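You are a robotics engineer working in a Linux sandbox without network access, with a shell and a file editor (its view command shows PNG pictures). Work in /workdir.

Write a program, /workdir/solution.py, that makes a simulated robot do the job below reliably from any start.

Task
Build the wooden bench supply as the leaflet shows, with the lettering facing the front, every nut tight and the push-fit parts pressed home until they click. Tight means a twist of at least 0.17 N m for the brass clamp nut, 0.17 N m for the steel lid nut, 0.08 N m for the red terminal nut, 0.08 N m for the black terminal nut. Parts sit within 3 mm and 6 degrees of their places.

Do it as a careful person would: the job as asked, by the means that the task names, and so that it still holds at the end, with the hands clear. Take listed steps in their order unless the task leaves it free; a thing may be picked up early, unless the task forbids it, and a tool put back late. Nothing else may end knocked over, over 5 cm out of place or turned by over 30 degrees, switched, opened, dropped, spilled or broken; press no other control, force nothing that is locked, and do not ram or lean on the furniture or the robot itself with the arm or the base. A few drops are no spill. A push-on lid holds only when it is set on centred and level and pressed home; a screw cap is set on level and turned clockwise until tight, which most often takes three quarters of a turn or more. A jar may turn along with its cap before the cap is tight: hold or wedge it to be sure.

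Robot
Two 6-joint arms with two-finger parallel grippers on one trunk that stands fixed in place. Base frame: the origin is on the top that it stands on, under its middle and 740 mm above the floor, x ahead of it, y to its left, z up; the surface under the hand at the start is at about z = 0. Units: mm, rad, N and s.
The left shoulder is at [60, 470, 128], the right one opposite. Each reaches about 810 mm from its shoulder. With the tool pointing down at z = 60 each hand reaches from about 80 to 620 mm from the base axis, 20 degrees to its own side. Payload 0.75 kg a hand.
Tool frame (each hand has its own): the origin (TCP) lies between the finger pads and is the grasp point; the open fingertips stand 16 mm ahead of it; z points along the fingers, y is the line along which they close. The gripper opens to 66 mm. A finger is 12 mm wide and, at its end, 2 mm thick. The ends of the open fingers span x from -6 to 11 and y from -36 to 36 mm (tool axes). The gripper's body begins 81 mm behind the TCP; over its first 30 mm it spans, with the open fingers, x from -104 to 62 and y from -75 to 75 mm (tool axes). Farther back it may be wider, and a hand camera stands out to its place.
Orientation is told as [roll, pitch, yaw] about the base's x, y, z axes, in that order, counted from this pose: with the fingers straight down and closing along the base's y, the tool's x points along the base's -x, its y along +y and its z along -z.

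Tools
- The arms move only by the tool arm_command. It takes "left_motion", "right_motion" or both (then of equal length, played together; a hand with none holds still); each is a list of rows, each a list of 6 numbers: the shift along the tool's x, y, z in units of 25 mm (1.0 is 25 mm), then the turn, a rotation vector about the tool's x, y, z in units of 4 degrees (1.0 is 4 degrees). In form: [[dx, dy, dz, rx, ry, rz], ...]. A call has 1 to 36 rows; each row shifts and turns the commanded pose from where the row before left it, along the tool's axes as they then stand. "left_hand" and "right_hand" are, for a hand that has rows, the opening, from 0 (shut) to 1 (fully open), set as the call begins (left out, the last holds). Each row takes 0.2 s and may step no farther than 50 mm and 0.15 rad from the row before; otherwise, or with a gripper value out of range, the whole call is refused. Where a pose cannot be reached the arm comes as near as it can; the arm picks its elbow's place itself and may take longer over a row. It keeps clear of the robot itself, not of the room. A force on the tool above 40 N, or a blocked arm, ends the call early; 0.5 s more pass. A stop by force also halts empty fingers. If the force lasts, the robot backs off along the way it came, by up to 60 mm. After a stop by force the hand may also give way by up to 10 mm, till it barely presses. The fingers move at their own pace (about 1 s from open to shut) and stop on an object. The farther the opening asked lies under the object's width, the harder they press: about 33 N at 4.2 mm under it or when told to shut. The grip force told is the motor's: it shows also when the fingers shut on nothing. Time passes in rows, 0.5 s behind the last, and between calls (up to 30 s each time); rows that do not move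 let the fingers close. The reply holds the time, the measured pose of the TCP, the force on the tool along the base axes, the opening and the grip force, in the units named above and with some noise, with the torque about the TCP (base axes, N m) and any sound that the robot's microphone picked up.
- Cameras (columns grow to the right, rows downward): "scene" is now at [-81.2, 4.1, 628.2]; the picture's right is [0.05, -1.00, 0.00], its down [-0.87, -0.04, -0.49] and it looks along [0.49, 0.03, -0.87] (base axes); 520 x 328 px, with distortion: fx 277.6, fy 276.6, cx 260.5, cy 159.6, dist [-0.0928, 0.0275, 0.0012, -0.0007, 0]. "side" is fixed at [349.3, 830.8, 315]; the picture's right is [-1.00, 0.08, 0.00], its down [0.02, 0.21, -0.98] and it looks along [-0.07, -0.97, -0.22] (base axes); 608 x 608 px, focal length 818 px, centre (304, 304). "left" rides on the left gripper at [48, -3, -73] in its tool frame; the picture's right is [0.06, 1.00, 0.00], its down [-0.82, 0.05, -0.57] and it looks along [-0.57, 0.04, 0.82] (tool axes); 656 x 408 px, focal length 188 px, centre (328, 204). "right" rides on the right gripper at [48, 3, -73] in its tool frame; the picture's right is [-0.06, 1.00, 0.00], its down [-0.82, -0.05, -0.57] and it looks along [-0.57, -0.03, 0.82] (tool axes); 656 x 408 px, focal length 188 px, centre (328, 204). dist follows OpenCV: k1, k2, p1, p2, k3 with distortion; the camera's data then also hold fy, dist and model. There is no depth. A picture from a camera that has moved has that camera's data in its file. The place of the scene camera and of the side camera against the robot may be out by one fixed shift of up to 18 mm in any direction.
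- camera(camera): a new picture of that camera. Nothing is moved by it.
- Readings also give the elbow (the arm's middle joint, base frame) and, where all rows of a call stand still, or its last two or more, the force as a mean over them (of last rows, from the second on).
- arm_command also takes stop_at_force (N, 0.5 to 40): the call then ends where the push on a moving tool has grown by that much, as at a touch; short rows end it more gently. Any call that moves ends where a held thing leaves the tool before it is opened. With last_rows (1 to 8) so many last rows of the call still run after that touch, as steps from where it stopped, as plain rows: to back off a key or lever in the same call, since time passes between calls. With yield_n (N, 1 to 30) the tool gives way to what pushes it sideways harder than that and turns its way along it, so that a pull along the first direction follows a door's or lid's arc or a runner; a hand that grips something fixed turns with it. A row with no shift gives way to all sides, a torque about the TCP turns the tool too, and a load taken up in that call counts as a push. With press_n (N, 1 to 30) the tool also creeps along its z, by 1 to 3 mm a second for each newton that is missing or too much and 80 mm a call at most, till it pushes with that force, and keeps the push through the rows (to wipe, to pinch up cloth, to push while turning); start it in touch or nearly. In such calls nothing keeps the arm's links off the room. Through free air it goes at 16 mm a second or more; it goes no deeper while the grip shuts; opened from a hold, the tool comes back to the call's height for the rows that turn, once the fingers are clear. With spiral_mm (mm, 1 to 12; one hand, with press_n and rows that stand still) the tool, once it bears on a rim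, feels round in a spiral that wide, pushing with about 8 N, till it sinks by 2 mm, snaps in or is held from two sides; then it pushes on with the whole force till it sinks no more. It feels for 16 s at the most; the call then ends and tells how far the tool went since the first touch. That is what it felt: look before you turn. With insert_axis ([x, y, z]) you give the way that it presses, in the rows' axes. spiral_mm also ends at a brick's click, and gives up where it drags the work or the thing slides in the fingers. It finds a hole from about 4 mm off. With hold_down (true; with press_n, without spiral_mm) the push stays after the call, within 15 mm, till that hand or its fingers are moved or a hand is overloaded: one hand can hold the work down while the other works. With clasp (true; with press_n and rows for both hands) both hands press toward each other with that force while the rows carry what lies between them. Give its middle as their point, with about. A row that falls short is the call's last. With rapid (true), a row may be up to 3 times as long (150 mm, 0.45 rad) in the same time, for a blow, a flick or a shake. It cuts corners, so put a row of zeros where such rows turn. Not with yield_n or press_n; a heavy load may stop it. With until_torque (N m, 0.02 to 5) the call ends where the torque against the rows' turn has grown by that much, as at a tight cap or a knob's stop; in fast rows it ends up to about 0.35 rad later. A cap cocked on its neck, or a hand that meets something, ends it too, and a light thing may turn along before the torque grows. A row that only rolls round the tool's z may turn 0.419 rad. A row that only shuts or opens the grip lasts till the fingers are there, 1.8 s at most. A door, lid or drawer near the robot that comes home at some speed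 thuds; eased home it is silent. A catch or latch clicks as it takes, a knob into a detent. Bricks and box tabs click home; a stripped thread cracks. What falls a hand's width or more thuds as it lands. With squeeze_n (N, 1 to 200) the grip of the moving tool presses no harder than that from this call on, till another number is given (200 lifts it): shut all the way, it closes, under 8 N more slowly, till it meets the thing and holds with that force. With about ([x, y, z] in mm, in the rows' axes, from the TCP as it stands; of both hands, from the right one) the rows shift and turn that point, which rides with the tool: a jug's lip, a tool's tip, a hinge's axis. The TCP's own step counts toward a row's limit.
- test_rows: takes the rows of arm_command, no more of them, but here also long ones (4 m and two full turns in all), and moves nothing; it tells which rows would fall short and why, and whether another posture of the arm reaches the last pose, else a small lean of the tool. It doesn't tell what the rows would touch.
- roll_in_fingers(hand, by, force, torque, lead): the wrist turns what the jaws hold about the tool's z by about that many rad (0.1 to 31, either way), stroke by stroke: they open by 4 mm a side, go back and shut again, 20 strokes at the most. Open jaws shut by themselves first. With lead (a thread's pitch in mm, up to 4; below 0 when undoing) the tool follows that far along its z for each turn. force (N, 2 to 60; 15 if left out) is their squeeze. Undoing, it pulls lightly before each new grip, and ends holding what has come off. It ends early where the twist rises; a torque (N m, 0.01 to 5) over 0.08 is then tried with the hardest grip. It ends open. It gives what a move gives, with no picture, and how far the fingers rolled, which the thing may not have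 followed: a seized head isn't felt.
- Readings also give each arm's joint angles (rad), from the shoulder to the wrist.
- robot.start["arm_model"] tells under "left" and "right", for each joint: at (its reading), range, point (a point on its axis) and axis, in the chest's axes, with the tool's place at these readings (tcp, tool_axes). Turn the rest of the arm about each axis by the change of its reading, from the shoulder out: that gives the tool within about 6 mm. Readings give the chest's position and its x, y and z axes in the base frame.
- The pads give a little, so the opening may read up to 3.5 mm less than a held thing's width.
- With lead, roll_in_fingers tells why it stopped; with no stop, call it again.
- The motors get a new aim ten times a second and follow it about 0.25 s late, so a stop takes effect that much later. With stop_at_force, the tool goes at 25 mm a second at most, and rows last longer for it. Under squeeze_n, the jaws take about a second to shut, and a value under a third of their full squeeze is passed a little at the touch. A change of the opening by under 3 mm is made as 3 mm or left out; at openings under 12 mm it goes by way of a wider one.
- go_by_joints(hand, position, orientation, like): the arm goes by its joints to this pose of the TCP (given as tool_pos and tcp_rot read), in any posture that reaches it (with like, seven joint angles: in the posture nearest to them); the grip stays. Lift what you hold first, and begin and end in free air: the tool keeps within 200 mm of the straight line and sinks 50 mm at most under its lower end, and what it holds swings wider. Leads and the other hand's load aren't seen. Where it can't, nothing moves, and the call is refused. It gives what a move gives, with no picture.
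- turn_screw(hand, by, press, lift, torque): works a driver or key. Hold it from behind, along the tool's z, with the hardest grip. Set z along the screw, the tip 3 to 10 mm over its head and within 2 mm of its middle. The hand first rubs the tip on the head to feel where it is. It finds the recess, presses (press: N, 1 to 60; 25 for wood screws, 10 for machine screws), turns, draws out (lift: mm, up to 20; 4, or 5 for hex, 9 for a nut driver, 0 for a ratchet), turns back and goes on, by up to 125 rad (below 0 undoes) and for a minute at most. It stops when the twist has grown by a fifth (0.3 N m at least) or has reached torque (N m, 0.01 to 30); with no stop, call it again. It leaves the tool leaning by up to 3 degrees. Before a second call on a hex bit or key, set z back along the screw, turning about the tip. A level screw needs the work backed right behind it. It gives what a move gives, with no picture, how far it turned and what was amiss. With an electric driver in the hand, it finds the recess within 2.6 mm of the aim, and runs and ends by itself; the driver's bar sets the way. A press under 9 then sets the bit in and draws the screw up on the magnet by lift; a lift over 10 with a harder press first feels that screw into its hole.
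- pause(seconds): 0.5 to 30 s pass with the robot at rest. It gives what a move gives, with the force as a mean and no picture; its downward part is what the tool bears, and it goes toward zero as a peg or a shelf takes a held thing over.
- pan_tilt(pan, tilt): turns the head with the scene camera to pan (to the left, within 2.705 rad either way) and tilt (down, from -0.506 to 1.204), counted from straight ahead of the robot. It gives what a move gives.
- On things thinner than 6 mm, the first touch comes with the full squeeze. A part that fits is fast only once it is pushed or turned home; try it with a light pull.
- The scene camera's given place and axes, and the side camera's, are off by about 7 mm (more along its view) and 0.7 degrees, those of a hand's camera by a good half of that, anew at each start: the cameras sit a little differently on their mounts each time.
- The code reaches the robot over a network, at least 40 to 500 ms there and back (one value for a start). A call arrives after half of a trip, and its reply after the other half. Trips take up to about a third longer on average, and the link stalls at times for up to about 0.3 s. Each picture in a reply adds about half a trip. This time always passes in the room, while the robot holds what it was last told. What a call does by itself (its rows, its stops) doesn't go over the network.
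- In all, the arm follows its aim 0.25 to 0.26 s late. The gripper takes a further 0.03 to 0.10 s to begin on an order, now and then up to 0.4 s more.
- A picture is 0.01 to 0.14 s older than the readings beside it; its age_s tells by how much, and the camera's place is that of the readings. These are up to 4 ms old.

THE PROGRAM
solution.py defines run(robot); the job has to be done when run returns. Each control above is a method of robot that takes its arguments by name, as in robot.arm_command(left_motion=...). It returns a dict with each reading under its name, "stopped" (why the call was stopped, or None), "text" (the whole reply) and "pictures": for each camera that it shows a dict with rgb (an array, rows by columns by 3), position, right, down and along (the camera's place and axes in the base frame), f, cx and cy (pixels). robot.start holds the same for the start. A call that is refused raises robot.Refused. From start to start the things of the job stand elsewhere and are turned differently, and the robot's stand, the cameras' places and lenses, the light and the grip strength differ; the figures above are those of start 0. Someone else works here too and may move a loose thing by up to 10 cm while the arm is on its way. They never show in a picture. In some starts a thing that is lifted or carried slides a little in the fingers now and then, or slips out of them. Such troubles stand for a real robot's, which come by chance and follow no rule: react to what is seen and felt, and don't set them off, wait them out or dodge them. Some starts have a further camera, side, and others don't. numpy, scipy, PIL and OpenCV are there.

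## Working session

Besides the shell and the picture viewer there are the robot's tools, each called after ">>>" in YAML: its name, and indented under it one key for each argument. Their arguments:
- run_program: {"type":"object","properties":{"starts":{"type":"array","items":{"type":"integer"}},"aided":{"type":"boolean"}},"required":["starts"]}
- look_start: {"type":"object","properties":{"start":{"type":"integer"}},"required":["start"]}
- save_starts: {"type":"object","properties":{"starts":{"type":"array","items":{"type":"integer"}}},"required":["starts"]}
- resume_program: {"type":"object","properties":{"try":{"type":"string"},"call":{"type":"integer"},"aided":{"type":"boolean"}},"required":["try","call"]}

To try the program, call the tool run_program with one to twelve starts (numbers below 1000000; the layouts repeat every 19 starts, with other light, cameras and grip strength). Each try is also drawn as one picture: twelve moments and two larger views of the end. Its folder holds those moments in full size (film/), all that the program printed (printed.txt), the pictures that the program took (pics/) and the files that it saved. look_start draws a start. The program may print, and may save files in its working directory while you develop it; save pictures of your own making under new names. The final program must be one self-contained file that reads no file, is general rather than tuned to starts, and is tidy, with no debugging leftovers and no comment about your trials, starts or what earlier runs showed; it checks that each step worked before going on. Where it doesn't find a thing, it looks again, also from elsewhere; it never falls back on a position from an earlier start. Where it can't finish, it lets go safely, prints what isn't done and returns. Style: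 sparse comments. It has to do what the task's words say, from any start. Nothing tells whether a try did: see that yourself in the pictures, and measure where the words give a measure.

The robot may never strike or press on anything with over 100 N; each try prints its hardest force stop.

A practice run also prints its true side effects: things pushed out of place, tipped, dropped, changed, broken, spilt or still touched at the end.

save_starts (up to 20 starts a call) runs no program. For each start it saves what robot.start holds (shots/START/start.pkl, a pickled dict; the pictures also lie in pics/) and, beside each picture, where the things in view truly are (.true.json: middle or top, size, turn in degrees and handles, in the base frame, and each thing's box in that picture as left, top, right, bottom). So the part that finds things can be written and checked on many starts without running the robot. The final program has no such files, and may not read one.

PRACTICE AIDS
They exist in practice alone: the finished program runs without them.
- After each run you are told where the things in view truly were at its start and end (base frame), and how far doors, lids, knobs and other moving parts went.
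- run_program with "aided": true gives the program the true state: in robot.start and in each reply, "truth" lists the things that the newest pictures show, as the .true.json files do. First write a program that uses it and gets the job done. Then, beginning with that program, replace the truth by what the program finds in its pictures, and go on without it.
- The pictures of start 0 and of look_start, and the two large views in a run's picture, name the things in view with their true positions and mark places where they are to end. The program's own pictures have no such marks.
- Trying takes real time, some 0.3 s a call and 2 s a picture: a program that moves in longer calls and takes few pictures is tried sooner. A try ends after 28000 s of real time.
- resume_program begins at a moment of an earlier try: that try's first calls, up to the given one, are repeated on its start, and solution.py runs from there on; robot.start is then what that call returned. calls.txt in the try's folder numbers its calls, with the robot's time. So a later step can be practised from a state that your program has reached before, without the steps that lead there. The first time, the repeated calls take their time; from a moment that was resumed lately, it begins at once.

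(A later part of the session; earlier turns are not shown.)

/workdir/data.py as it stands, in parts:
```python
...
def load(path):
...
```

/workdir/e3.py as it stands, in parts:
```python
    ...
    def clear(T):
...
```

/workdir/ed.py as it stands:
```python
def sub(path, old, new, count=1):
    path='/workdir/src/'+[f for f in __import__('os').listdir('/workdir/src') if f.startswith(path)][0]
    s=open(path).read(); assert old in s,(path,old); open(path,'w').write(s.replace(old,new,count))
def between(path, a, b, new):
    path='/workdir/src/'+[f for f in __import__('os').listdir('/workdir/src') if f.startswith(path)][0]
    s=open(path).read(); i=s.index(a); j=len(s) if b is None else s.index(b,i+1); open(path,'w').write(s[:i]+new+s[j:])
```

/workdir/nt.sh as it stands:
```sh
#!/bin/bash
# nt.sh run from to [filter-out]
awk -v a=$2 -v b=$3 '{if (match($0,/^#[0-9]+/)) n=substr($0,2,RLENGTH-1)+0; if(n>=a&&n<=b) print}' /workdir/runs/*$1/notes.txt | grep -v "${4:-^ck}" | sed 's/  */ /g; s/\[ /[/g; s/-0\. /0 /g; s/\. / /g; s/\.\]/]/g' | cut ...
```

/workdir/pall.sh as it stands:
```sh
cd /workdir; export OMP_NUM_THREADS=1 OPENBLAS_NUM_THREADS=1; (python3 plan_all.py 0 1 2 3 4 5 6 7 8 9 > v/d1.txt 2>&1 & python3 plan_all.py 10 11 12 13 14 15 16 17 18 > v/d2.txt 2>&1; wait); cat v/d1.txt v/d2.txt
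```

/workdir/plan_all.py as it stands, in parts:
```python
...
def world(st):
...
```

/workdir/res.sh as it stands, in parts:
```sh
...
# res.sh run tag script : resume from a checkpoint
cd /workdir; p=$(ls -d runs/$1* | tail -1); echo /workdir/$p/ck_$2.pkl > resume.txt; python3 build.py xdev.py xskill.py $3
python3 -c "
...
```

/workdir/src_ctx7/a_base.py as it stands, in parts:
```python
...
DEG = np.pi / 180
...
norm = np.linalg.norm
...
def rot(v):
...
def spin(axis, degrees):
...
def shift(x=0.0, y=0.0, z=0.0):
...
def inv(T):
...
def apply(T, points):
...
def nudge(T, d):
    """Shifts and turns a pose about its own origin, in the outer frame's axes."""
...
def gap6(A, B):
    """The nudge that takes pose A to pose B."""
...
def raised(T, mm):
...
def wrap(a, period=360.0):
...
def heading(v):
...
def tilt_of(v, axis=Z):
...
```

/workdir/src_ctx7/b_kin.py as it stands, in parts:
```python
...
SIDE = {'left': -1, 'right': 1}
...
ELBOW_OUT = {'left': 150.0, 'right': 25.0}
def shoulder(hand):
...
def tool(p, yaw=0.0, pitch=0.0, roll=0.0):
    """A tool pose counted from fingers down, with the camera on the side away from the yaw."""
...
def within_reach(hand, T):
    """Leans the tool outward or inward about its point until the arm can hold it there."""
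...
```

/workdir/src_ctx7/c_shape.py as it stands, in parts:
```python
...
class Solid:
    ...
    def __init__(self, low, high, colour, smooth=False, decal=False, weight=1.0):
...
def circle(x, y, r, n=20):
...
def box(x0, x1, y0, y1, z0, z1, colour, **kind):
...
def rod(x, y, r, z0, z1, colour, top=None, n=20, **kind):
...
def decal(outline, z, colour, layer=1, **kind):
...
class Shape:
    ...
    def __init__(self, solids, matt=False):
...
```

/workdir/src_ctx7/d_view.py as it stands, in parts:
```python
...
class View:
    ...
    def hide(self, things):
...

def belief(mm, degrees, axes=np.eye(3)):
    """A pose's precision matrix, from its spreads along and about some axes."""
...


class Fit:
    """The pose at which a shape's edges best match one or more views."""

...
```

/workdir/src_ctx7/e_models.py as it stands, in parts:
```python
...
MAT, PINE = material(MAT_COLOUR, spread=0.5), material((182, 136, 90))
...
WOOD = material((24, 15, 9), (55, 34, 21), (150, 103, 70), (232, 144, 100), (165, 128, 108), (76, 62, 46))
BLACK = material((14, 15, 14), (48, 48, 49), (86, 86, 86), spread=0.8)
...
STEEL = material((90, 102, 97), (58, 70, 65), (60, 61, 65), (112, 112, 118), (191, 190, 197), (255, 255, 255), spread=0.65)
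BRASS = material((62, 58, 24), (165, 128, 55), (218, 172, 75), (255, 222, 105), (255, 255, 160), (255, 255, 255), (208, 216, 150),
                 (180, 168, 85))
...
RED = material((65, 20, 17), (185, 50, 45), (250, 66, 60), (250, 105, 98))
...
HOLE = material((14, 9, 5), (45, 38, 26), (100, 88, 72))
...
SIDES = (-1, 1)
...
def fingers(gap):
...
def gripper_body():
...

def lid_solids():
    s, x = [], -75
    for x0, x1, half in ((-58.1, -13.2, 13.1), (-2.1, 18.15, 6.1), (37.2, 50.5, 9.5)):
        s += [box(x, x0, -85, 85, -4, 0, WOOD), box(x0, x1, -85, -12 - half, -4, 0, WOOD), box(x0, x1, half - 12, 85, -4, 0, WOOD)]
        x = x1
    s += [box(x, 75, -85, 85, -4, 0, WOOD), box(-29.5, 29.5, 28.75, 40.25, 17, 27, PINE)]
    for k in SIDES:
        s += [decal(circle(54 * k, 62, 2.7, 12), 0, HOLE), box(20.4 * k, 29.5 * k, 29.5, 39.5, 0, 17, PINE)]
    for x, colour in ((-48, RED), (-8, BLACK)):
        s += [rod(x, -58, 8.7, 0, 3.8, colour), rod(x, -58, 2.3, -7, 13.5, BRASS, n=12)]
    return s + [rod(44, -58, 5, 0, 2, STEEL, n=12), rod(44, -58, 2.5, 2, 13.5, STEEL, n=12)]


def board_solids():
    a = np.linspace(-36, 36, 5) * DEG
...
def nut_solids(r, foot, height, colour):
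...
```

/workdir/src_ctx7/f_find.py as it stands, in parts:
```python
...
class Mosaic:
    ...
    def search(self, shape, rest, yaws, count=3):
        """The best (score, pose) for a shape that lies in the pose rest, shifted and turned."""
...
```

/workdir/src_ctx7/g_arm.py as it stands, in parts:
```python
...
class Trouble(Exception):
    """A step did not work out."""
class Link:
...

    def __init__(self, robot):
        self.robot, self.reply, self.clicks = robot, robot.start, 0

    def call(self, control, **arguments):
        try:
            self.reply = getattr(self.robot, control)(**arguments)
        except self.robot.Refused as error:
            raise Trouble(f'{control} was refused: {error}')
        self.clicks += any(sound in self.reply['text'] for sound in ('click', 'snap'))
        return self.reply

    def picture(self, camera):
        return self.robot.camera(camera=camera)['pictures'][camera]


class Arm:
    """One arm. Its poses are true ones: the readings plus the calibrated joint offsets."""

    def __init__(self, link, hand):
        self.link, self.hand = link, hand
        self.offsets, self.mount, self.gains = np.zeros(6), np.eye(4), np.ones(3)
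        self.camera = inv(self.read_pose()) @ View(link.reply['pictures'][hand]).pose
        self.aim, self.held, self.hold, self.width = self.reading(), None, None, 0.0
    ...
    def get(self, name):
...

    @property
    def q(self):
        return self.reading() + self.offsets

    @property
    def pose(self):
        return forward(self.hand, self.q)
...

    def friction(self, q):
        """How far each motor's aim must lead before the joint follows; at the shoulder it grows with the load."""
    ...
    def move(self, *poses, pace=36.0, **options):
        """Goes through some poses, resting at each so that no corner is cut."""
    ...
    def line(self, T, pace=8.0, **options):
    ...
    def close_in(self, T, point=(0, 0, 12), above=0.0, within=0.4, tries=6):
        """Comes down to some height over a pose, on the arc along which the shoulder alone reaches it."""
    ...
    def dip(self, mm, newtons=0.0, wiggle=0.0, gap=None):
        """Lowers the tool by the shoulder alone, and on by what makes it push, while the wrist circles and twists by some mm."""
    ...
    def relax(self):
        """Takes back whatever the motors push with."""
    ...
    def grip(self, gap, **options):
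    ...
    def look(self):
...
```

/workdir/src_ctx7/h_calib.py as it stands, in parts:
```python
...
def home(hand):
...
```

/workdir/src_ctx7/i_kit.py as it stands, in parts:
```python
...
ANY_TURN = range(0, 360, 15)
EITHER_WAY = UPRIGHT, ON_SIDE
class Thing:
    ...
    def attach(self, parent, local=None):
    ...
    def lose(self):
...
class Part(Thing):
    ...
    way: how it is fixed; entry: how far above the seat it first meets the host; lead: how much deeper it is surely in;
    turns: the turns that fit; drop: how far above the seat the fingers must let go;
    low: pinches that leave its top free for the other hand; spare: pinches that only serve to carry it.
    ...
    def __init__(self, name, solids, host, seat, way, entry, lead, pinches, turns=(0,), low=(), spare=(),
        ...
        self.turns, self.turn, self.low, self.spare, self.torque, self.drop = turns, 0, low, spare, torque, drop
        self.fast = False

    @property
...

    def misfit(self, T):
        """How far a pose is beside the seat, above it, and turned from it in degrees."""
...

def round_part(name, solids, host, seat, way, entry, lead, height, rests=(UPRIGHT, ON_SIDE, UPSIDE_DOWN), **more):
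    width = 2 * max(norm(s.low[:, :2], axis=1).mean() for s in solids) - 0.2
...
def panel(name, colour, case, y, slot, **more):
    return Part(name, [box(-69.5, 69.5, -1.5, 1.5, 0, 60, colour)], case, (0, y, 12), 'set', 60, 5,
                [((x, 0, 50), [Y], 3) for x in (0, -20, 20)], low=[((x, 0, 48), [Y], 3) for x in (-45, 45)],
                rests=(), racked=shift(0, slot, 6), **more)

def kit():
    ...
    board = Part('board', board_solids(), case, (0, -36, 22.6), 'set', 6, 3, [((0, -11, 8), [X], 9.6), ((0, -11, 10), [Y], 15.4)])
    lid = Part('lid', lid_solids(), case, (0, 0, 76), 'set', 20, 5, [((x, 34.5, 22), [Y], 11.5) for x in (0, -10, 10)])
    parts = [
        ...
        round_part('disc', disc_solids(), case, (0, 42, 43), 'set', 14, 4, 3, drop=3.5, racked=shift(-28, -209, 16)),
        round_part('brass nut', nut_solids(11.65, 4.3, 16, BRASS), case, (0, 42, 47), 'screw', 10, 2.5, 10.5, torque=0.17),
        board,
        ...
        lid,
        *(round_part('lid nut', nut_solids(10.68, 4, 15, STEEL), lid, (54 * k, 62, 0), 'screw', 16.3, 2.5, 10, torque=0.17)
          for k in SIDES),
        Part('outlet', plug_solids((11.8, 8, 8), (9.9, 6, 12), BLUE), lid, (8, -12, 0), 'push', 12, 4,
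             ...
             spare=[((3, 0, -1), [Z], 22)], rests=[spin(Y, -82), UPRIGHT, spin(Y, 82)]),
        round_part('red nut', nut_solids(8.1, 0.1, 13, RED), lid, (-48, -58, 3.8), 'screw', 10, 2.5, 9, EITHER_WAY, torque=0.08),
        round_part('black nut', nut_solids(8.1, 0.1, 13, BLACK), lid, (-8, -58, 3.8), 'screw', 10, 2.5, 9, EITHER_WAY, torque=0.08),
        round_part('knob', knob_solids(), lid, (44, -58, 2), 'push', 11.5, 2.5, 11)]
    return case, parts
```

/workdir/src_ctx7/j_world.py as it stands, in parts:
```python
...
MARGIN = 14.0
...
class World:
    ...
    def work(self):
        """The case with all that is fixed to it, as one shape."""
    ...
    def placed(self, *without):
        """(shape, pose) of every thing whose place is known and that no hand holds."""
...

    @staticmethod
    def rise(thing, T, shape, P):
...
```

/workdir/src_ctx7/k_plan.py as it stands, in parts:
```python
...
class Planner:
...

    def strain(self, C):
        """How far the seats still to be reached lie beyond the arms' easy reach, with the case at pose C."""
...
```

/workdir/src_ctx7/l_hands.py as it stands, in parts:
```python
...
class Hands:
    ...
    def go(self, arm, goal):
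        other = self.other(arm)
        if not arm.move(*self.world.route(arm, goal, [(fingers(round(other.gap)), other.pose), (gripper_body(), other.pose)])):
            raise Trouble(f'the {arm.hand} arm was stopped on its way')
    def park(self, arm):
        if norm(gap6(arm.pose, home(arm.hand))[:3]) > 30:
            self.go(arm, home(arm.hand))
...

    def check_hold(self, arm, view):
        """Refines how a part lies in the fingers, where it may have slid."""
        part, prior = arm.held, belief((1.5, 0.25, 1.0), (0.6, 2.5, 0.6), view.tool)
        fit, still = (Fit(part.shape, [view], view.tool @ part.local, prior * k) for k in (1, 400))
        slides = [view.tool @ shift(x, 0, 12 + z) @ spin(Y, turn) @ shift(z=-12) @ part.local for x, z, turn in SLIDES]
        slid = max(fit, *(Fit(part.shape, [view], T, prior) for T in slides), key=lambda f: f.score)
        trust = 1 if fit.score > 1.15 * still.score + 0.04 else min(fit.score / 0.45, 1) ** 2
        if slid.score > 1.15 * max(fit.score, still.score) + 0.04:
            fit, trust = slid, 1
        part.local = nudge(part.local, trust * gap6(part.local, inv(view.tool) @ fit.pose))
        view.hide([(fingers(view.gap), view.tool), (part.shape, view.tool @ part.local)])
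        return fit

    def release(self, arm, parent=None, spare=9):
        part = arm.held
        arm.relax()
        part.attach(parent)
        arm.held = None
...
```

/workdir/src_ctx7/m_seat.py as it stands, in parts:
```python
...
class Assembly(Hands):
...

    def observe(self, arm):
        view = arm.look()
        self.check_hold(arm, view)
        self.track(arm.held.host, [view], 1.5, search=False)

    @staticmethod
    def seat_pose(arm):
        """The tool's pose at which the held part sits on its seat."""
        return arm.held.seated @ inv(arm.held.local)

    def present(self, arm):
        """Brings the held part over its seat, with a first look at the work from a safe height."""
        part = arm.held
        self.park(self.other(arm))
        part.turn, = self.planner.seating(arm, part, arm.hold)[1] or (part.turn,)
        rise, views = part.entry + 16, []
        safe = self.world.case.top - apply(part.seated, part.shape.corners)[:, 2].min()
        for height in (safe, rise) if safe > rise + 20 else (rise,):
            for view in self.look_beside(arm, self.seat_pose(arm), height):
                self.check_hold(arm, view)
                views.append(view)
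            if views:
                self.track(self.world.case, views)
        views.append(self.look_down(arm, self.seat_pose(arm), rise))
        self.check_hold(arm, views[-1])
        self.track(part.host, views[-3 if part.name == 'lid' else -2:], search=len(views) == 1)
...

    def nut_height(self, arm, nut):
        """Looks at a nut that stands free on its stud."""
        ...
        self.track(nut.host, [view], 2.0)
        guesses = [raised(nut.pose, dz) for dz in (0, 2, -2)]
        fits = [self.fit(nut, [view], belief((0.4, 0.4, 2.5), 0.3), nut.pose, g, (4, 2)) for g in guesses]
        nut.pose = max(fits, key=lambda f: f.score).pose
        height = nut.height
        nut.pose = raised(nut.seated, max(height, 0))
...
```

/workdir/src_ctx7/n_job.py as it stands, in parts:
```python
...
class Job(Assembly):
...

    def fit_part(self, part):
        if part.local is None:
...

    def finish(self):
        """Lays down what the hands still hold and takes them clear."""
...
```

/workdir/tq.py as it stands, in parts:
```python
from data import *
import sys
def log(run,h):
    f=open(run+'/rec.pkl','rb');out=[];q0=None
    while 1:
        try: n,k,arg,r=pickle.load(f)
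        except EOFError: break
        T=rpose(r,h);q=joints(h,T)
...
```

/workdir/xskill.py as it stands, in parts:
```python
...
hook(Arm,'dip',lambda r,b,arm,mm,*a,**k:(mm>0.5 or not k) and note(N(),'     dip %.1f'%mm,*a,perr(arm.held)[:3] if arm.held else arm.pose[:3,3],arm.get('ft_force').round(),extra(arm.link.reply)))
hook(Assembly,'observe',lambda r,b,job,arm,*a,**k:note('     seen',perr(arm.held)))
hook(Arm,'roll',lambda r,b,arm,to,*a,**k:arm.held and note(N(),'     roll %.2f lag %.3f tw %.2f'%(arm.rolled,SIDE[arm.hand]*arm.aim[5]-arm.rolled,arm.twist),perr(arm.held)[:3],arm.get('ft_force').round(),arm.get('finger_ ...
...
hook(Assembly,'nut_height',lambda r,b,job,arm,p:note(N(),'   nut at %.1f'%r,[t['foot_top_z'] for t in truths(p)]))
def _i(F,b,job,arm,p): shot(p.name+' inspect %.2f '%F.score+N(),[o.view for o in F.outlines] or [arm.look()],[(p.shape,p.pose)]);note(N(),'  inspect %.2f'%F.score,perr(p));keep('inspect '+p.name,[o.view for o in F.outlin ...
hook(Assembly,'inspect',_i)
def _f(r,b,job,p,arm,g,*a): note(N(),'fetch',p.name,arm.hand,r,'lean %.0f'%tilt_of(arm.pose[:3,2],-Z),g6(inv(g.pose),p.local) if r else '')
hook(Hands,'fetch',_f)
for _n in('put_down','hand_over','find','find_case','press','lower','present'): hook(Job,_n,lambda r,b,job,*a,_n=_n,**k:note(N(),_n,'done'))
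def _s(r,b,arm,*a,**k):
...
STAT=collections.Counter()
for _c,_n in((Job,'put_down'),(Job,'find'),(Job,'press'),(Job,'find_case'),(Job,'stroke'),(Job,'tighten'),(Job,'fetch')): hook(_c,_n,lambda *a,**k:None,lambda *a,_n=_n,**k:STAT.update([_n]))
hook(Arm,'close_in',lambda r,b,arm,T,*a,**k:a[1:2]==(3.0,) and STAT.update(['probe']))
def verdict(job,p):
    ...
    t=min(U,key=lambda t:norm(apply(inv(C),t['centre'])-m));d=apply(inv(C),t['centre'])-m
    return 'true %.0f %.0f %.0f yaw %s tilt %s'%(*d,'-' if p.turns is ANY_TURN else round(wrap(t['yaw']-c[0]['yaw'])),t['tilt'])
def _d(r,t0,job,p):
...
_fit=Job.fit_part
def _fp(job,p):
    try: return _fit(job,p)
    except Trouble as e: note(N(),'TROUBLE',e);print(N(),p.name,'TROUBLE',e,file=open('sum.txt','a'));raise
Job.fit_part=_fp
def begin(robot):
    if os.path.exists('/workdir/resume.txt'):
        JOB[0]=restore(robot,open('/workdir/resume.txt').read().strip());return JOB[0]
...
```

```bash
cd /workdir && cat > t.py <<'E'
from ed import *
between('e_','def lid_solids','def board_solids','''def lid_solids():
    s, x = [], -75
    for x0, x1, half in ((-58.1, -13.2, 13.1), (-2.1, 18.15, 6.1), (37.2, 50.5, 9.5)):
        s += [box(x, x0, -85, 85, -6, 0, WOOD), box(x0, x1, -85, -12 - half, -6, 0, WOOD), box(x0, x1, half - 12, 85, -6, 0, WOOD)]
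        x = x1
    s += [box(x, 75, -85, 85, -6, 0, WOOD), box(-29.5, 29.5, 28.75, 40.25, 17.7, 27.7, PINE)]
    for k in SIDES:
        s += [decal(circle(54 * k, 62, 2.7, 12), 0, HOLE), box(20.4 * k, 29.5 * k, 29.5, 39.5, 0, 17.7, PINE)]
    for x, colour in ((-48, RED), (-8, BLACK)):
        s += [rod(x, -58, 8.7, 0, 4, colour), rod(x, -58, 2.3, 4, 13.8, BRASS, n=12)]
    return s + [rod(44, -58, 5, 0, 2, STEEL, n=12), rod(44, -58, 2.5, 2, 13.8, STEEL, n=12)]


''')
sub('i_',"lid_solids(), case, (0, 0, 76), 'set', 20, 5, [((x, 34.5, 22)","lid_solids(), case, (0, 0, 78), 'set', 20, 5, [((x, 34.5, 22.5)")
sub('i_',"""(54 * k, 62, 0), 'screw', 16.3, 2.5, 10, torque=0.17)
          for k in SIDES),""","""(54 * k, 62, 0), 'screw', 14.3, 4, 10,
                     torque=0.17, drop=3) for k in SIDES),""")
sub('i_',"""        round_part('brass nut', nut_solids(11.65, 4.3, 16, BRASS), case, (0, 42, 47), 'screw', 10, 2.5, 10.5, torque=0.17),""",
"""        round_part('brass nut', nut_solids(11.65, 4.3, 16, BRASS), case, (0, 42, 47), 'screw', 10, 2, 10.5, torque=0.17, drop=6.5),""")
sub('i_',"""        round_part('red nut', nut_solids(8.1, 0.1, 13, RED), lid, (-48, -58, 3.8), 'screw', 10, 2.5, 9, EITHER_WAY, torque=0.08),
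        round_part('black nut', nut_solids(8.1, 0.1, 13, BLACK), lid, (-8, -58, 3.8), 'screw', 10, 2.5, 9, EITHER_WAY, torque=0.08),
""","""        *(round_part(name, nut_solids(8.1, 0.1, 13, colour), lid, (x, -58, 4), 'screw', 9.8, 2.5, 9, EITHER_WAY, torque=0.08, drop=3)
          for name, colour, x in (('red nut', RED, -48), ('black nut', BLACK, -8))),
""")
sub('i_',"[((x, 0, 50), [Y], 3) for x in (0, -20, 20)], low=[((x, 0, 48), [Y], 3) for x in (-45, 45)],\n                rests=(), ","[((x, 0, 30), [Y], 3) for x in (0, -20, 20)], low=[((x, 0, 48), [Y], 3) for x in (-45, 45)],\n                drop=16, rests=(), ")
sub('i_',"drop: how far above the seat the fingers must let go;","drop: how far above the seat it slides on by itself or meets its thread;")
sub('i_',"""    def misfit(self, T):""","""    @property
    def lift(self):
        \"\"\"How far its most raised corner is above its place.\"\"\"
        return (apply(inv(self.seated) @ self.pose, self.shape.corners) - self.shape.corners)[:, 2].max()

    def misfit(self, T):""")
sub('i_',"        self.fast = False\n","        self.fast, self.thin = False, pinches[0][2] < 4\n")
between('d_','def belief','class Fit','''def belief(mm, degrees, axes=np.eye(3), lever=(0, 0, 0)):
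    """A pose's precision matrix, from the spreads along and about some axes of a point that lies a lever away."""
    A = np.kron(np.eye(2), axes[:3, :3])
    A[3:, :3] = np.cross(np.eye(3), lever) @ axes[:3, :3]
    return A @ np.diag(1 / np.r_[np.broadcast_to(mm, 3), np.broadcast_to(degrees, 3) * DEG] ** 2.0) @ A.T


''')
between('l_','    def check_hold','    def release','''    def check_hold(self, arm, view):
        """Refines how a part lies in the fingers, where it may have slid; a panel seen edge on does not show that."""
        part, T, edge_on = arm.held, view.tool @ arm.held.local, arm.held.thin and view.arm is arm
        spreads = ((0.05, 0.25, 0.05), (0.6, 0.05, 0.6)) if edge_on else ((1.5, 0.25, 1.0), (0.6, 2.5, 0.6))
        prior = belief(*spreads, view.tool, apply(view.tool, (0, 0, 12)) - T[:3, 3])
        others = self.world.near(T[:3, 3], part.shape.radius + 80)
        fit, still = (Fit(part.shape, [view], T, prior * k, others) for k in (1, 400))
        slides = [view.tool @ shift(x, 0, 12 + z) @ spin(Y, turn) @ shift(z=-12) @ part.local for x, z, turn in SLIDES if not edge_on]
        slid = max([fit, *(Fit(part.shape, [view], guess, prior, others) for guess in slides)], key=lambda f: f.score)
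        trust = 1 if fit.score > 1.15 * still.score + 0.04 else min(fit.score / 0.45, 1) ** 2
        if slid.score > 1.15 * max(fit.score, still.score) + 0.04:
            fit, trust = slid, 1
        part.local = nudge(part.local, trust * gap6(part.local, inv(view.tool) @ fit.pose))
        view.hide([(fingers(view.gap), view.tool), (part.shape, view.tool @ part.local)])
        return fit

''')
sub('l_',"""        other = self.other(arm)
        if not arm.move(*self.world.route(arm, goal, [(fingers(round(other.gap)), other.pose), (gripper_body(), other.pose)])):""","""        if not arm.move(*self.world.route(arm, goal, self.other(arm).bulk)):""")
sub('g_',"""    def friction(self, q):""","""    @property
    def bulk(self):
        return [(fingers(round(self.gap)), self.pose), (gripper_body(), self.pose)]

    def friction(self, q):""")
between('m_','    def observe','    @staticmethod','''    def observe(self, arm):
        view = arm.look()
        self.check_hold(arm, view)
        self.track(arm.held.host, [view], 1.5, search=False)
        self.watch(arm)

    def watch(self, arm):
        """Has the other hand see from the side how a panel hangs over the case."""
        part, case, watcher = arm.held, self.world.case, self.other(arm)
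        post = part.thin and (watcher.pose if watcher.post is part else self.planner.lookout(watcher, arm))
        if post is None or post is False:
            return
        if watcher.post is not part:
            watcher.grip(66)
            self.go(watcher, post)
            watcher.post = part
        view = watcher.look()
        view.hide([*watcher.bulk, *arm.bulk])
        others = [*self.world.near(case.middle, 200, case, *self.world.members[0]), (part.shape, part.pose)]
        fit = Fit(self.world.work(), [view], case.pose, belief((3, 3, 2), (0.5, 0.5, 1)), others)
        if fit.score > 0.25:
            view.pose, view.tool = case.pose @ inv(fit.pose) @ view.pose, arm.pose
            self.check_hold(arm, view)

''')
E
python3 t.py; grep -n "def home" -A6 src/*.py
```

```text
src/h_calib.py:83:def home(hand):
src/h_calib.py-84-    return tool((325, -SIDE[hand] * 420, 205), SIDE[hand] * 20)
src/h_calib.py-85-
src/h_calib.py-86-
src/h_calib.py-87-def calibrate(link, arms, shape):
src/h_calib.py-88-    """Calibrates both arms; returns the case's pose and the views that were taken."""
src/h_calib.py-89-    for arm in arms:
```

```bash
cd /workdir && ./nt.sh 032_start47 642 662 "^ck\|hold" ; ./nt.sh 032_start47 719 742 "^ck\|hold\|track"; ./nt.sh 032_start47 945 990 "^ck\|hold\|track"; cat runs/03*/log.txt | grep -i -o "[^.|]*\(click\|snap\|thud\|crack\)[^.|]*" | sort | uniq -c | sort -rn | head
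```

```text
#650 close_in(8) [0.1 -1.6 18.9 0.6 -0.2 0.2]
#651 dip 8.9 2 [-0.9 -2 15.8] [-1 3 23] 
 ! case moved [-3 -5 -3] by call 652
#652 dip 0.5 2.5 2.5 [4.6 2.7 1.1] [2 3 13] 
#653 track lid 0.08 n430 [0 0 -0.3 0.3 0 0.1]
 seen [3.8 2.7 5.2 1.2 -6.3 0.2]
#654 dip 5.2 5 0 [3.3 2.2 4.5] [-4 -2 24] 
#655 dip 2.0 10 0 [3.2 2.2 4.4] [-6 -6 27] 
 ! case moved [0 -6 1] by call 658
#660 track lid 0.12 n430 [0.2 -0.4 0.6 0.9 -0.5 1.2]
#660 inspect 0.03 [-0.7 2.2 -2.3 -0.7 -1 -1.6]
 ! case moved [-9 18 4] by call 662
#727 close_in(8) [1.5 0.7 12 -1.6 3.2 0.2]
#728 dip 4.5 2 [1.5 0.2 10.7] [-6 2 15] 
 ! case moved [5 -2 2] by call 729
#729 dip 0.5 2.5 2.5 [0.5 -0.3 7 ] [-3 4 12] 
 seen [0.2 -0.6 6.8 -3 3.7 -0.4]
 ! case moved [-1 -8 -2] by call 732
#733 nut at 7.0 []
 ! case moved [0 -6 4] by call 734
 ! case moved [0 3 3] by call 735
 ! case moved [-2 4 0] by call 737
 ! case moved [-3 7 0] by call 740
#740 TROUBLE the red nut slipped out of the fingers
 ! case moved [-7 9 3] by call 742
 ! case moved [-9 5 1] by call 743
#949 inspect 0.04 [0.6 0.3 4 -0.2 0.3 0 ]
#962 dip 6.0 5 0 [318.9 -138.6 129 ] [-5 -4 4] 
#963 dip 0.0 10 0 [318 -138 127.6] [-4 -3 10] 
 ! case moved [2 0 -6] by call 964
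#964 dip 0.0 13 1 [316.2 -136 121.5] [-4 -2 8] 
 ! case moved [1 0 -3] by call 965
#965 dip 0.0 18 0 [312.8 -133.9 116 ] [-8 -6 18] 
#966 dip 0.0 23 0 [313.7 -132.8 115.7] [-9 -9 26] 
#967 dip 0.0 27 0 [314.1 -131.9 115.6] [-7 -8 32] 
 ! case moved [2 1 -1] by call 968
#969 press done
#971 inspect 0.09 [-3.3 -0.1 4.9 0.3 -0.3 0 ]
#982 dip 8.0 5 0 [307.9 -130.8 118.9] [-4 -4 5] 
#983 dip 0.0 10 0 [305.8 -130.1 116 ] [-5 -4 8] 
 ! case moved [2 1 -1] by call 984
#984 ! heard: snap
#984 dip 0.0 13 1 [307.1 -127.8 115.1] [-2 0 15] heard: snap
#986 press done
== #986 knob snap true 7 1 8 yaw - tilt 9 199s put_down1 find_case1 press2
      3 heard: snap
```

```bash
cd /workdir && cat > t.py <<'E'
from ed import *
between('g_','    def __init__(self, robot):','class Arm','''    def __init__(self, robot):
        self.robot, self.reply, self.awaited = robot, robot.start, None

    def ask(self, control, **arguments):
        """Calls a control, and marks the awaited part as fast if it is heard to click."""
        try:
            reply = getattr(self.robot, control)(**arguments)
        except self.robot.Refused as error:
            raise Trouble(f'{control} was refused: {error}')
        if self.awaited and any(sound in reply['text'] for sound in ('click', 'snap')):
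            self.awaited.fast = True
        return reply

    def call(self, control, **arguments):
        self.reply = self.ask(control, **arguments)
        return self.reply

    def picture(self, camera):
        return self.ask('camera', camera=camera)['pictures'][camera]


''')
sub('g_',"""    @property
    def bulk(self):""","""    @property
    def parked(self):
        return norm(gap6(self.pose, home(self.hand))[:3]) < 30

    @property
    def bulk(self):""")
sub('l_',"        if norm(gap6(arm.pose, home(arm.hand))[:3]) > 30:","        if not arm.parked:")
between('i_','    @property\n    def engaged','def round_part','''    @property
    def engaged(self):
        """Whether the part is in the mouth of its seat or deeper."""
        aside, high, turned = self.misfit(self.pose)
        return aside < 4 and -5 < high < self.entry - self.lead / 3 and turned < 12


''')
sub('k_',"    def strain(self, C):","""    def lookout(self, watcher, arm):
        \"\"\"A pose from which one hand sees the face of the panel that the other lowers.\"\"\"
        part = arm.held
        own, options = heading(shoulder(watcher.hand) - part.middle), []
        for turn, far, pitch in itertools.product(range(-75, 76, 15), (170, 200, 240), (-10, -25)):
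            out = rot(Z * (own + turn) * DEG) @ X
            T = tool(part.middle + far * out + 30 * Z, own + turn + 180, pitch)
            options.append((reach_cost(watcher.hand, T) + far / 50 + 2 / (0.1 + abs(out @ part.pose[:3, 1])), T))
        obstacles = [*self.world.placed(), *((shape, raised(T, -z)) for shape, T in arm.bulk for z in (0, 35, 70))]
        return cheapest(options, lambda T: 0 if self.world.hand_rooms(T, 66, obstacles).min() > MARGIN else np.inf)[1]

    def strain(self, C):""")
between('m_','    def observe','    def nut_height','''    def observe(self, arm):
        view = arm.look()
        self.check_hold(arm, view)
        self.track(arm.held.host, [view], 1.5, search=False)
        if arm.held.thin:
            self.watch(arm)

    def watch(self, arm):
        """Has the other hand see from the side how a panel hangs over the case."""
        part, case, watcher = arm.held, self.world.case, self.other(arm)
        if watcher.parked:
            post = self.planner.lookout(watcher, arm)
            if not post:
                return
            watcher.grip(66)
            self.go(watcher, *post)
        view = watcher.look()
        view.hide([*watcher.bulk, *arm.bulk])
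        others = [*self.world.near(case.middle, 200, case, *self.world.members[0]), (part.shape, part.pose)]
        fit = Fit(self.world.work(), [view], case.pose, belief((3, 3, 2), (0.5, 0.5, 1)), others)
        if fit.score > 0.25:
            view.pose, view.tool = case.pose @ inv(fit.pose) @ view.pose, arm.pose
            self.check_hold(arm, view)

    @staticmethod
    def seat_pose(arm):
        """The tool's pose at which the held part sits on its seat."""
        return arm.held.seated @ inv(arm.held.local)

    def present(self, arm):
        """Brings the held part over its seat, with a first look at the work from a safe height."""
        part = arm.held
        self.park(self.other(arm))
        part.turn, = self.planner.seating(arm, part, arm.hold)[1] or (part.turn,)
        rise, views = part.entry + 16, []
        safe = self.world.case.top - apply(part.seated, part.shape.corners)[:, 2].min()
        for height in (safe, rise) if safe > rise + 20 else (rise,):
            for view in self.look_beside(arm, self.seat_pose(arm), height):
                self.check_hold(arm, view)
                views.append(view)
            if views:
                self.track(self.world.case, views)
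        views.append(self.look_down(arm, self.seat_pose(arm), rise))
        self.check_hold(arm, views[-1])
        self.track(part.host, views[-3 if part.name == 'lid' else -2:], search=len(views) == 1)
        if part.thin:
            self.watch(arm)

    def engage(self, arm):
        """Feels the held part into the mouth of its seat."""
        part = self.link.awaited = arm.held
        inside = part.entry - part.lead
        arm.line(raised(self.seat_pose(arm), part.entry + 9), 4.0)
        for k, probe in enumerate(PROBES):
            arm.close_in(shift(*probe, part.entry) @ self.seat_pose(arm), part.local[:3, 3], 3.0, 0.6, 7)
            arm.dip(np.clip(part.height - max(inside, part.entry - 2.5), 1, 9), 2)
            for mm, newtons, wiggle in ((0.5, 2.5, 2.5), (2, 5, 0), (2, 6, 2))[:3 if k % 3 == 1 else 2]:
                if part.height > inside and not part.fast:
                    arm.dip(mm, newtons, wiggle)
            if part.height < part.entry - 1.5 or k % 3 == 0:
                self.observe(arm)
            if part.fast or part.height < inside + 0.2 * part.lead and part.lift < part.entry - 0.4 * part.lead:
                return
            arm.dip(-5)
        raise Trouble(f'the {part.name} would not go in')

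    def lower(self, arm):
        """Takes an engaged part down its guide, and eases it on where it sticks."""
        part, stalls = arm.held, 0
        for _ in range(30):
            before = part.height
            if before < part.drop + 1.0 or stalls == len(EFFORTS):
                return
            if before > part.drop + 7 and stalls < 2:
                arm.line(raised(self.seat_pose(arm), max(before - 8, part.drop + 4)), 3.0, free=False)
                stalls = 1
            else:
                arm.dip(min(before - part.drop, 6), *EFFORTS[stalls])
            stalls = 0 if before - part.height > 4 else stalls + 1
            if stalls == 3 and part.height > part.drop + 4:
                self.observe(arm)
                arm.line(raised(self.seat_pose(arm), part.height + 1), 3.0, free=False)

    @staticmethod
    def push(arm, part, travel, most):
        """Pushes harder and harder, until the part clicks, the fingers slide or the force is at its limit."""
        for newtons, wiggle in ((5, 0), (10, 0), (13, 1), (18, 0), (23, 0), (27, 0), (31, 0), (36, 0), (42, 0), (50, 0)):
            if part.fast or arm.get('ft_force')[2] > most or travel() < -2:
                break
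            if not arm.dip(np.clip(travel(), 0, 2 if newtons > 5 else 8), newtons, wiggle):
                break

    def let_go(self, arm):
        part = arm.held
        self.release(arm, part.host)
        part.pose = raised(part.seated, 0 if part.fast else max(part.height, 0))
        arm.line(raised(arm.pose, max(part.top - arm.pose[2, 3] + 24, 30)), 6.0)

    def press(self, part, most):
        """Presses a part down with the fingertips; returns the arm that did it."""
        options = [(g.cost + reach_cost(arm.hand, part.pose @ g.pose), arm, g) for arm in self.arms for g in press_grips(part)]
        plan = cheapest(options, lambda arm, g: self.planner.crowding(part, part.pose, g, g.width))[1]
        if not plan:
            raise Trouble(f'the {part.name} cannot be pressed')
        arm, grip = plan
        self.inspect(part, self.approach(arm, part, grip))
        arm.grip(grip.width)
        arm.line(raised(part.pose @ grip.pose, 8), 6.0)
        arm.close_in(part.pose @ grip.pose, within=0.8, tries=4)
        bottom = (part.seated @ grip.pose)[2, 3] - 3.5
        self.push(arm, part, lambda: max(arm.pose[2, 3] - bottom, 0), most)
        arm.relax()
        arm.line(raised(arm.pose, 30), 6.0)
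        return arm

    def inspect(self, part, views):
        """Sees how a part lies on its seat."""
        self.track(part.host, views, 2.0, search=False)
        prior = belief((1.5, 1.5, 3), (2, 2, 0.1 if part.turns is ANY_TURN else 2))
        guesses = [raised(part.seated, z) for z in {3, round(part.height), *range(0, int(part.entry), 6)}]
        fit = max((self.fit(part, views, prior, g, spans=(6, 3, 2)) for g in guesses), key=lambda f: f.score)
        part.pose = fit.pose
        if fit.score < 0.18 or not part.engaged:
            part.lose()
            raise Trouble(f'the {part.name} is not on its seat')
        return fit

    def seen_home(self, arm, part, mm, degrees):
        arm.grip(66)
        self.inspect(part, [arm.look(), *self.look_beside(arm, arm.pose, 0)])
        _, high, turned = part.misfit(part.pose)
        return high < mm and turned < degrees

    def secure(self, part):
        """Presses a part that was let go, until it is heard or seen to be home."""
        for most, mm in ((12, 2.2), (20, 2.6)) if part.way == 'set' else ((29, None), (37, 1.5)):
            arm = self.press(part, most)
            if part.fast or mm and self.seen_home(arm, part, mm, 4.5):
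                return
        raise Trouble(f'the {part.name} did not go home')

''')
sub('m_',"""        guesses = [raised(nut.pose, dz) for dz in (0, 2, -2)]
        fits = [self.fit(nut, [view], belief((0.4, 0.4, 2.5), 0.3), nut.pose, g, (4, 2)) for g in guesses]
        nut.pose = max(fits, key=lambda f: f.score).pose
""","""        guesses = [raised(nut.pose, dz) for dz in (0, 2, -2, min(nut.drop - nut.height, -4))]
        fits = [self.fit(nut, [view], belief((0.4, 0.4, 2.5), 0.3), g, spans=(4, 2)) for g in guesses]
        nut.pose = max(fits, key=lambda f: f.score - 0.005 * abs(nut.misfit(f.pose)[1] - nut.height)).pose
""")
between('n_','    def fit_part','    def finish','''    def fit_part(self, part, afresh):
        """Takes a part from wherever it is to its seat and fixes it there; afresh, it is first drawn out of that seat."""
        if part.local is None:
            self.find(part)
        resumed = part.engaged and not isinstance(part.parent, Arm) and (part.way == 'screw' or not afresh)
        if resumed:
            part.turn = min(part.turns, key=lambda turn: abs(wrap(heading((inv(part.host.pose) @ part.pose)[:3, 0]) - turn)))
            if part.way == 'push':
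                return self.secure(part)
        plan = resumed and self.planner.direct(part)[1]
        if plan:
            arm, grip = plan
            self.inspect(part, self.approach(arm, part, grip))
            self.pick(arm, part, grip)
        else:
            if not any(arm.held for arm in self.arms):
                self.slide_case()
            arm = self.take(part)
            self.present(arm)
            self.engage(arm)
        if part.way == 'push':
            self.push(arm, part, lambda: part.height, 24)
        else:
            self.lower(arm)
        if part.way == 'screw':
            return self.screw(arm, part)
        self.let_go(arm)
        if not (part.fast or part.way == 'set' and self.seen_home(arm, part, 1.8, 2.4)):
            self.secure(part)

    def back_off(self):
        """Leaves in its seat whatever has got there, and lifts the hands clear."""
        for arm in self.arms:
            with contextlib.suppress(Trouble):
                if arm.held is self.world.case:
                    self.release(arm)
                elif arm.held and (arm.held.engaged or arm.held.fast):
                    self.let_go(arm)
                elif not arm.parked:
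                    arm.relax()
                    arm.line(within_reach(arm.hand, raised(arm.pose, np.clip(200 - arm.pose[2, 3], 0, 45))), 6.0)

    def install(self, part):
        """Fits a part, and tries again from whatever state a mishap leaves."""
        for attempt in range(ATTEMPTS):
            try:
                if attempt % 3 == 2 and isinstance(part.parent, Arm):
                    self.stow(part.parent)
                self.fit_part(part, attempt % 3 == 0)
                break
            except Trouble as trouble:
                print(f'While fitting the {part.name}: {trouble}.')
                self.back_off()
            if part.fast:
                break
        else:
            raise Trouble(f'the {part.name} could not be fitted')
        part.attach(part.host, part.seat @ spin(Z, part.turn))
        part.done, self.link.awaited = True, None

''')
E
python3 t.py; python3 build.py; python3 lint.py; cat build.py; ./pall.sh | cut -c1-260
```

```text
undefined []
unused ['run']
long [141] lines 2321
import glob,sys
def source(upto='z'):
    return '\n\n'.join(open(f).read() for f in sorted(glob.glob('/workdir/src/*.py')) if f.split('/')[-1][0]<=upto)
if __name__=='__main__':
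    open('/workdir/solution.py','w').write('\n\n'.join([source()]+[open(f).read() for f in sys.argv[1:]]))bash: ./pall.sh: Permission denied
```

```bash
cd /workdir && cat > t.py <<'E'
from ed import *
sub('l_',"""        self.pick(arm, part, grip)
        arm.line(raised(arm.pose, 25), 5.0)""","""        self.pick(arm, part, grip)
        arm.line(raised(arm.pose, 25 + part.engaged * (part.entry - part.height)), 5.0)""")
s=open('xskill.py').read()
s=s.replace("(Job,'tighten'),","")
s=s.replace("def _i(F,b,job,arm,p): shot(p.name+' inspect %.2f '%F.score+N(),[o.view for o in F.outlines] or [arm.look()],[(p.shape,p.pose)]);note(N(),'  inspect %.2f'%F.score,perr(p));keep('inspect '+p.name,[o.view for o in F.outlines])\nhook(Assembly,'inspect',_i)",
"def _i(F,b,job,p,V): shot(p.name+' inspect %.2f '%F.score+N(),V,[(p.shape,p.pose)]);note(N(),'  inspect %.2f'%F.score,perr(p),verdict(job,p))\nhook(Assembly,'inspect',_i,lambda job,p,V:keep('inspect '+p.name,V))")
s=s.replace("for _n in('put_down','hand_over','find','find_case','press','lower','present'): hook(Job,","for _n in('put_down','hand_over','find','find_case','press','lower'): hook(Job,")
s=s.replace("hook(Assembly,'observe',lambda r,b,job,arm,*a,**k:note('     seen',perr(arm.held)))","hook(Assembly,'observe',lambda r,b,job,arm,*a,**k:note('     seen',perr(arm.held),verdict(job,arm.held)))\nhook(Assembly,'present',lambda r,b,job,arm,*a,**k:note(N(),'presented',perr(arm.held),verdict(job,arm.held)))")
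s=s.replace("def _fp(job,p):\n    try: return _fit(job,p)","def _fp(job,p,a):\n    try: return _fit(job,p,a)")
s=s.replace("'true %.0f %.0f %.0f yaw %s tilt %s'%(*d,'-' if p.turns is ANY_TURN else round(wrap(t['yaw']-c[0]['yaw'])),t['tilt'])","'true %.0f %.0f %.0f yaw %s tilt %s'%(*d,'-' if p.turns is ANY_TURN else round(wrap(t['yaw']-c[0]['yaw'])),t['tilt'])+(' h%.0f'%np.diff(t['foot_top_z'])[0])*p.thin")
s=s.replace("def begin(robot):\n","import sys\ndef print(*a,file=None,_p=print,**k): _p(*a,file=file or open('said.txt','a'),**k)\ndef say(*a): sys.stdout.write(' '.join(map(str,a))+'\\n')\ndef begin(robot):\n")
open('xskill.py','w').write(s)
open('e8.py','w').write('''ATTEMPTS=4
SKIP=range(1,6)
def run(robot):
    t0=time.time();job=begin(robot);m=re.search(r'start(\\d+)',os.getcwd());n=int(m[1]) if m else int(robot.start['left_tool_pos'][0]*10)
    fails=0
    for k,p in enumerate(job.world.parts):
        if p.thin and n%2: p.drop=40
        if not p.done and k not in SKIP:
            LIMIT[0]=min(time.time()+900,t0+3300)
            try: job.install(p)
            except Exception as e:
                say(N(),p.name,type(e).__name__,'' if isinstance(e,(Trouble,Overtime)) else traceback.format_exc()[-400:]);STAT.clear();fails+=1
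                if time.time()>t0+3200 or k in(0,3,8) or fails>2 or not isinstance(e,(Trouble,Overtime)): return
                LIMIT[0]=1e18;job.link.awaited=None;job.finish()
    job.finish()
''')
E
python3 t.py; bash pall.sh | cut -c1-250
```

```text
0 strain 0 tran:l0 disc:l1 bras:l1 boar:l2 heat:Hl2 capa:Hl0 back:l1 fron:l0 lid:r0 lid :l0 lid :r0 outl:Sr5Ur3l2 volt:r2 swit:Ur3r2 knob:r1 14s
1 strain 0 tran:l0 disc:l8 bras:l2 boar:l1 heat:Hl2 capa:Hl1 back:l0 fron:l0 lid:r1 lid :l0 lid :l0 outl:Ur3l2 volt:Ul3l2 swit:Ul4l2 knob:r0 42s
2 strain 30 -> 0 [-28. -21.   0.] tran:r0 disc:l4 bras:Ul0r0 boar:l2 heat:Hl2 capa:Hl1 back:l4 fron:l2 lid:r0 lid :r0 lid :Ur2r0 outl:Ur3r2 volt:r2 swit:Sr1Ul3r2 knob:r1 14s
3 strain 35 -> 0 [-21. -21.  -8.] tran:l0 disc:l1 bras:l0 boar:l1 heat:Hl2 capa:Hl5 back:l1 fron:l0 lid:r2 lid :l0 lid :Ur3r0 outl:Ur3l2 volt:Ur2l2 swit:Sr1Ur2l2 knob:r0 15s
4 strain 23 -> 0 [-14. -21.   0.] tran:r0 disc:l4 bras:Ul0r0 boar:r1 heat:Hl2 capa:Hl1 back:l6 fron:l2 lid:r0 lid :Ul3r0 lid :r0 outl:Ur4r2 volt:r2 swit:Ur8r2 knob:r0 10s
5 strain 0 tran:l1 disc:l1 bras:l1 boar:l1 heat:Hl1 capa:Hr3 back:l2 fron:l0 lid:r0 lid :l0 lid :r0 outl:Ur3r2 volt:r3 swit:Sl3Ul3r2 knob:l1 15s
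6 strain 35 -> 0 [-28. -28.   0.] tran:r0 disc:l5 bras:r0 boar:l3 heat:Hl2 capa:Hl1 back:l6 fron:l2 lid:r0 lid :r1 lid :Ur4r0 outl:Sr3Ur3r2 volt:r2 swit:Ur3r2 knob:r0 10s
7 strain 6 tran:r0 disc:l3 bras:r0 boar:l1 heat:Hl2 capa:Hl1 back:l4 fron:l1 lid:r0 lid :Ul1r0 lid :r0 outl:Ur4r2 volt:r2 swit:Sr2Ur3r2 knob:r2 12s
8 strain 0 tran:r0 disc:l1 bras:r0 boar:l1 heat:Hl2 capa:Hl2 back:l1 fron:l2 lid:r1 lid :r0 lid :r0 outl:Sr4Ur3r2 volt:r2 swit:Ur3l2 knob:r0 11s
9 strain 0 tran:r0 disc:l2 bras:r0 boar:l1 heat:Hl2 capa:Hl1 back:l2 fron:l1 lid:r0 lid :r0 lid :r0 outl:Ur3r2 volt:r2 swit:Ur3r2 knob:r0 14s
10 strain 8 tran:r1 disc:l3 bras:Ul1r0 boar:Ul4l0 heat:Hl2 capa:Hl1 back:l4 fron:l0 lid:r1 lid :Ul3r1 lid :r0 outl:Ur3r2 volt:r3 swit:Ur3r2 knob:r0 10s
11 strain 0 tran:l1 disc:l2 bras:r1 boar:l2 heat:Hl1 capa:Hr0 back:l1 fron:l2 lid:r1 lid :l0 lid :r0 outl:Sr5Ur3r2 volt:r3 swit:Sr2Ur3r2 knob:r0 18s
12 strain 37 -> 0 [-28. -35.   0.] tran:l0 disc:l1 bras:l0 boar:l1 heat:Hl2 capa:Hl3 back:l2 fron:l0 lid:r2 lid :l0 lid :Ur3r0 outl:Ur4l2 volt:Ur4l2 swit:Ur3r2 knob:r0 12s
13 strain 0 tran:l0 disc:l8 bras:l0 boar:l1 heat:Hl1 capa:Hl1 back:l1 fron:l0 lid:r0 lid :l0 lid :r0 outl:Sl4Ul3r2 volt:r2 swit:Ul3r2 knob:r0 36s
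14 strain 18 -> 0 [-28.   7.   0.] tran:r0 disc:l2 bras:Ul2r0 boar:l1 heat:Hr4 capa:Hl1 back:l2 fron:l0 lid:r1 lid :Ur1l0 lid :r0 outl:Ur8l3 volt:r2 swit:Sr4Ur3r2 knob:r0 14s
15 strain 9 -> 0 [  0. -14.   0.] tran:l0 disc:l1 bras:l0 boar:l1 heat:Hl2 capa:Hl2 back:l1 fron:l0 lid:r2 lid :l0 lid :r0 outl:Sl4Ul3l2 volt:r4 swit:Ur2l2 knob:r0 13s
16 strain 0 tran:l0 disc:l1 bras:l0 boar:l1 heat:Hr3 capa:Hl1 back:l2 fron:l0 lid:r0 lid :Ul1l0 lid :Ur4r0 outl:Ul5l2 volt:r2 swit:Sl3Ul3r2 knob:r0 16s
17 strain 22 -> 0 [-14. -21.   0.] tran:l0 disc:l1 bras:l0 boar:l1 heat:Sl5Hr2 capa:Hl2 back:l1 fron:l0 lid:r1 lid :l0 lid :Ur4r0 outl:Ul4l2 volt:r3 swit:Ur3r2 knob:r0 15s
18 strain 36 -> 0 [-42. -14.   0.] tran:l0 disc:l2 bras:l0 boar:l1 heat:Hl2 capa:Hl1 back:l1 fron:l0 lid:r1 lid :l0 lid :Ul3r0 outl:Ur3l2 volt:r3 swit:Ul4r2 knob:r0 20s
```

```bash
cd /workdir && python3 - <<'E'
import json,glob
print({t['name'] for f in glob.glob('shots/*/pics/*.true.json') for t in json.load(open(f))['things']})
E
cat > t.py <<'E'
from plan_all import *
for st in range(0,19,2):
    W=world(st);ELBOW_OUT['right']=25 if W.case.pose[1,3]>10 else 75 if W.case.pose[1,3]>-40 else 125;arms=[A(h) for h in SIDE];P=Planner(W,arms);m=P.case_move();out=[]
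    if m: W.case.pose=m[2]
    for p in W.parts[:8]:
        if p.thin:
            a,g=P.direct(p)[1];p.turn,=P.seating(a,p,g)[1];p.pose=raised(p.seated,76);a.held=p;T=p.pose@g.pose;a.bulk=[(fingers(3),T),(gripper_body(),T)];w=arms[1-arms.index(a)]
            L=P.lookout(w,a);d=L and L[0][:3,3]-p.middle;out.append(L and (a.hand,g.point[0],round(tilt_of(T[:3,2],-Z)),round(norm(d[:2])),round(90-abs(90-tilt_of(d*(1,1,0),p.pose[:3,1])))))
        p.attach(p.host,p.seat);p.done=True
    print(st,out)
E
python3 t.py
```

```text
{'steel lid nut', 'black back panel', 'plywood supply lid', 'cream front panel', 'ring transformer', 'plywood supply case', 'blue smoothing capacitor', 'brass clamp nut', 'steel clamp disc', 'blue charging outlet', 'black panel voltmeter', 'finned heat sink', 'green regulator board', 'red rocker switch', 'white voltage knob'}
0 [('left', np.float64(0.0), 7, 170, 1), ('left', np.float64(0.0), 0, 170, 27)]
2 [('left', np.float64(0.0), 28, 170, 4), ('left', np.float64(-20.0), 7, 170, 6)]
4 [('left', np.float64(-20.0), 35, 170, 6), ('left', np.float64(-20.0), 7, 170, 7)]
6 [('left', np.float64(-20.0), 35, 170, 7), ('left', np.float64(0.0), 14, 170, 9)]
8 [('left', np.float64(-20.0), 0, 170, 8), ('left', np.float64(0.0), 14, 170, 2)]
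10 [('left', np.float64(0.0), 28, 170, 14), ('left', np.float64(0.0), 0, 170, 32)]
12 [('left', np.float64(0.0), 14, 170, 14), ('left', np.float64(0.0), 0, 170, 1)]
14 [('left', np.float64(0.0), 21, 170, 8), ('left', np.float64(0.0), 0, 170, 24)]
16 [('left', np.float64(-20.0), 7, 170, 9), ('left', np.float64(0.0), 0, 170, 24)]
18 [('left', np.float64(0.0), 7, 170, 15), ('left', np.float64(0.0), 0, 170, 13)]
```

```bash
cd /workdir && rm -f resume.txt && python3 build.py xdev.py xskill.py e8.py && python3 -c "import solution"
```

```text
(no output)
```

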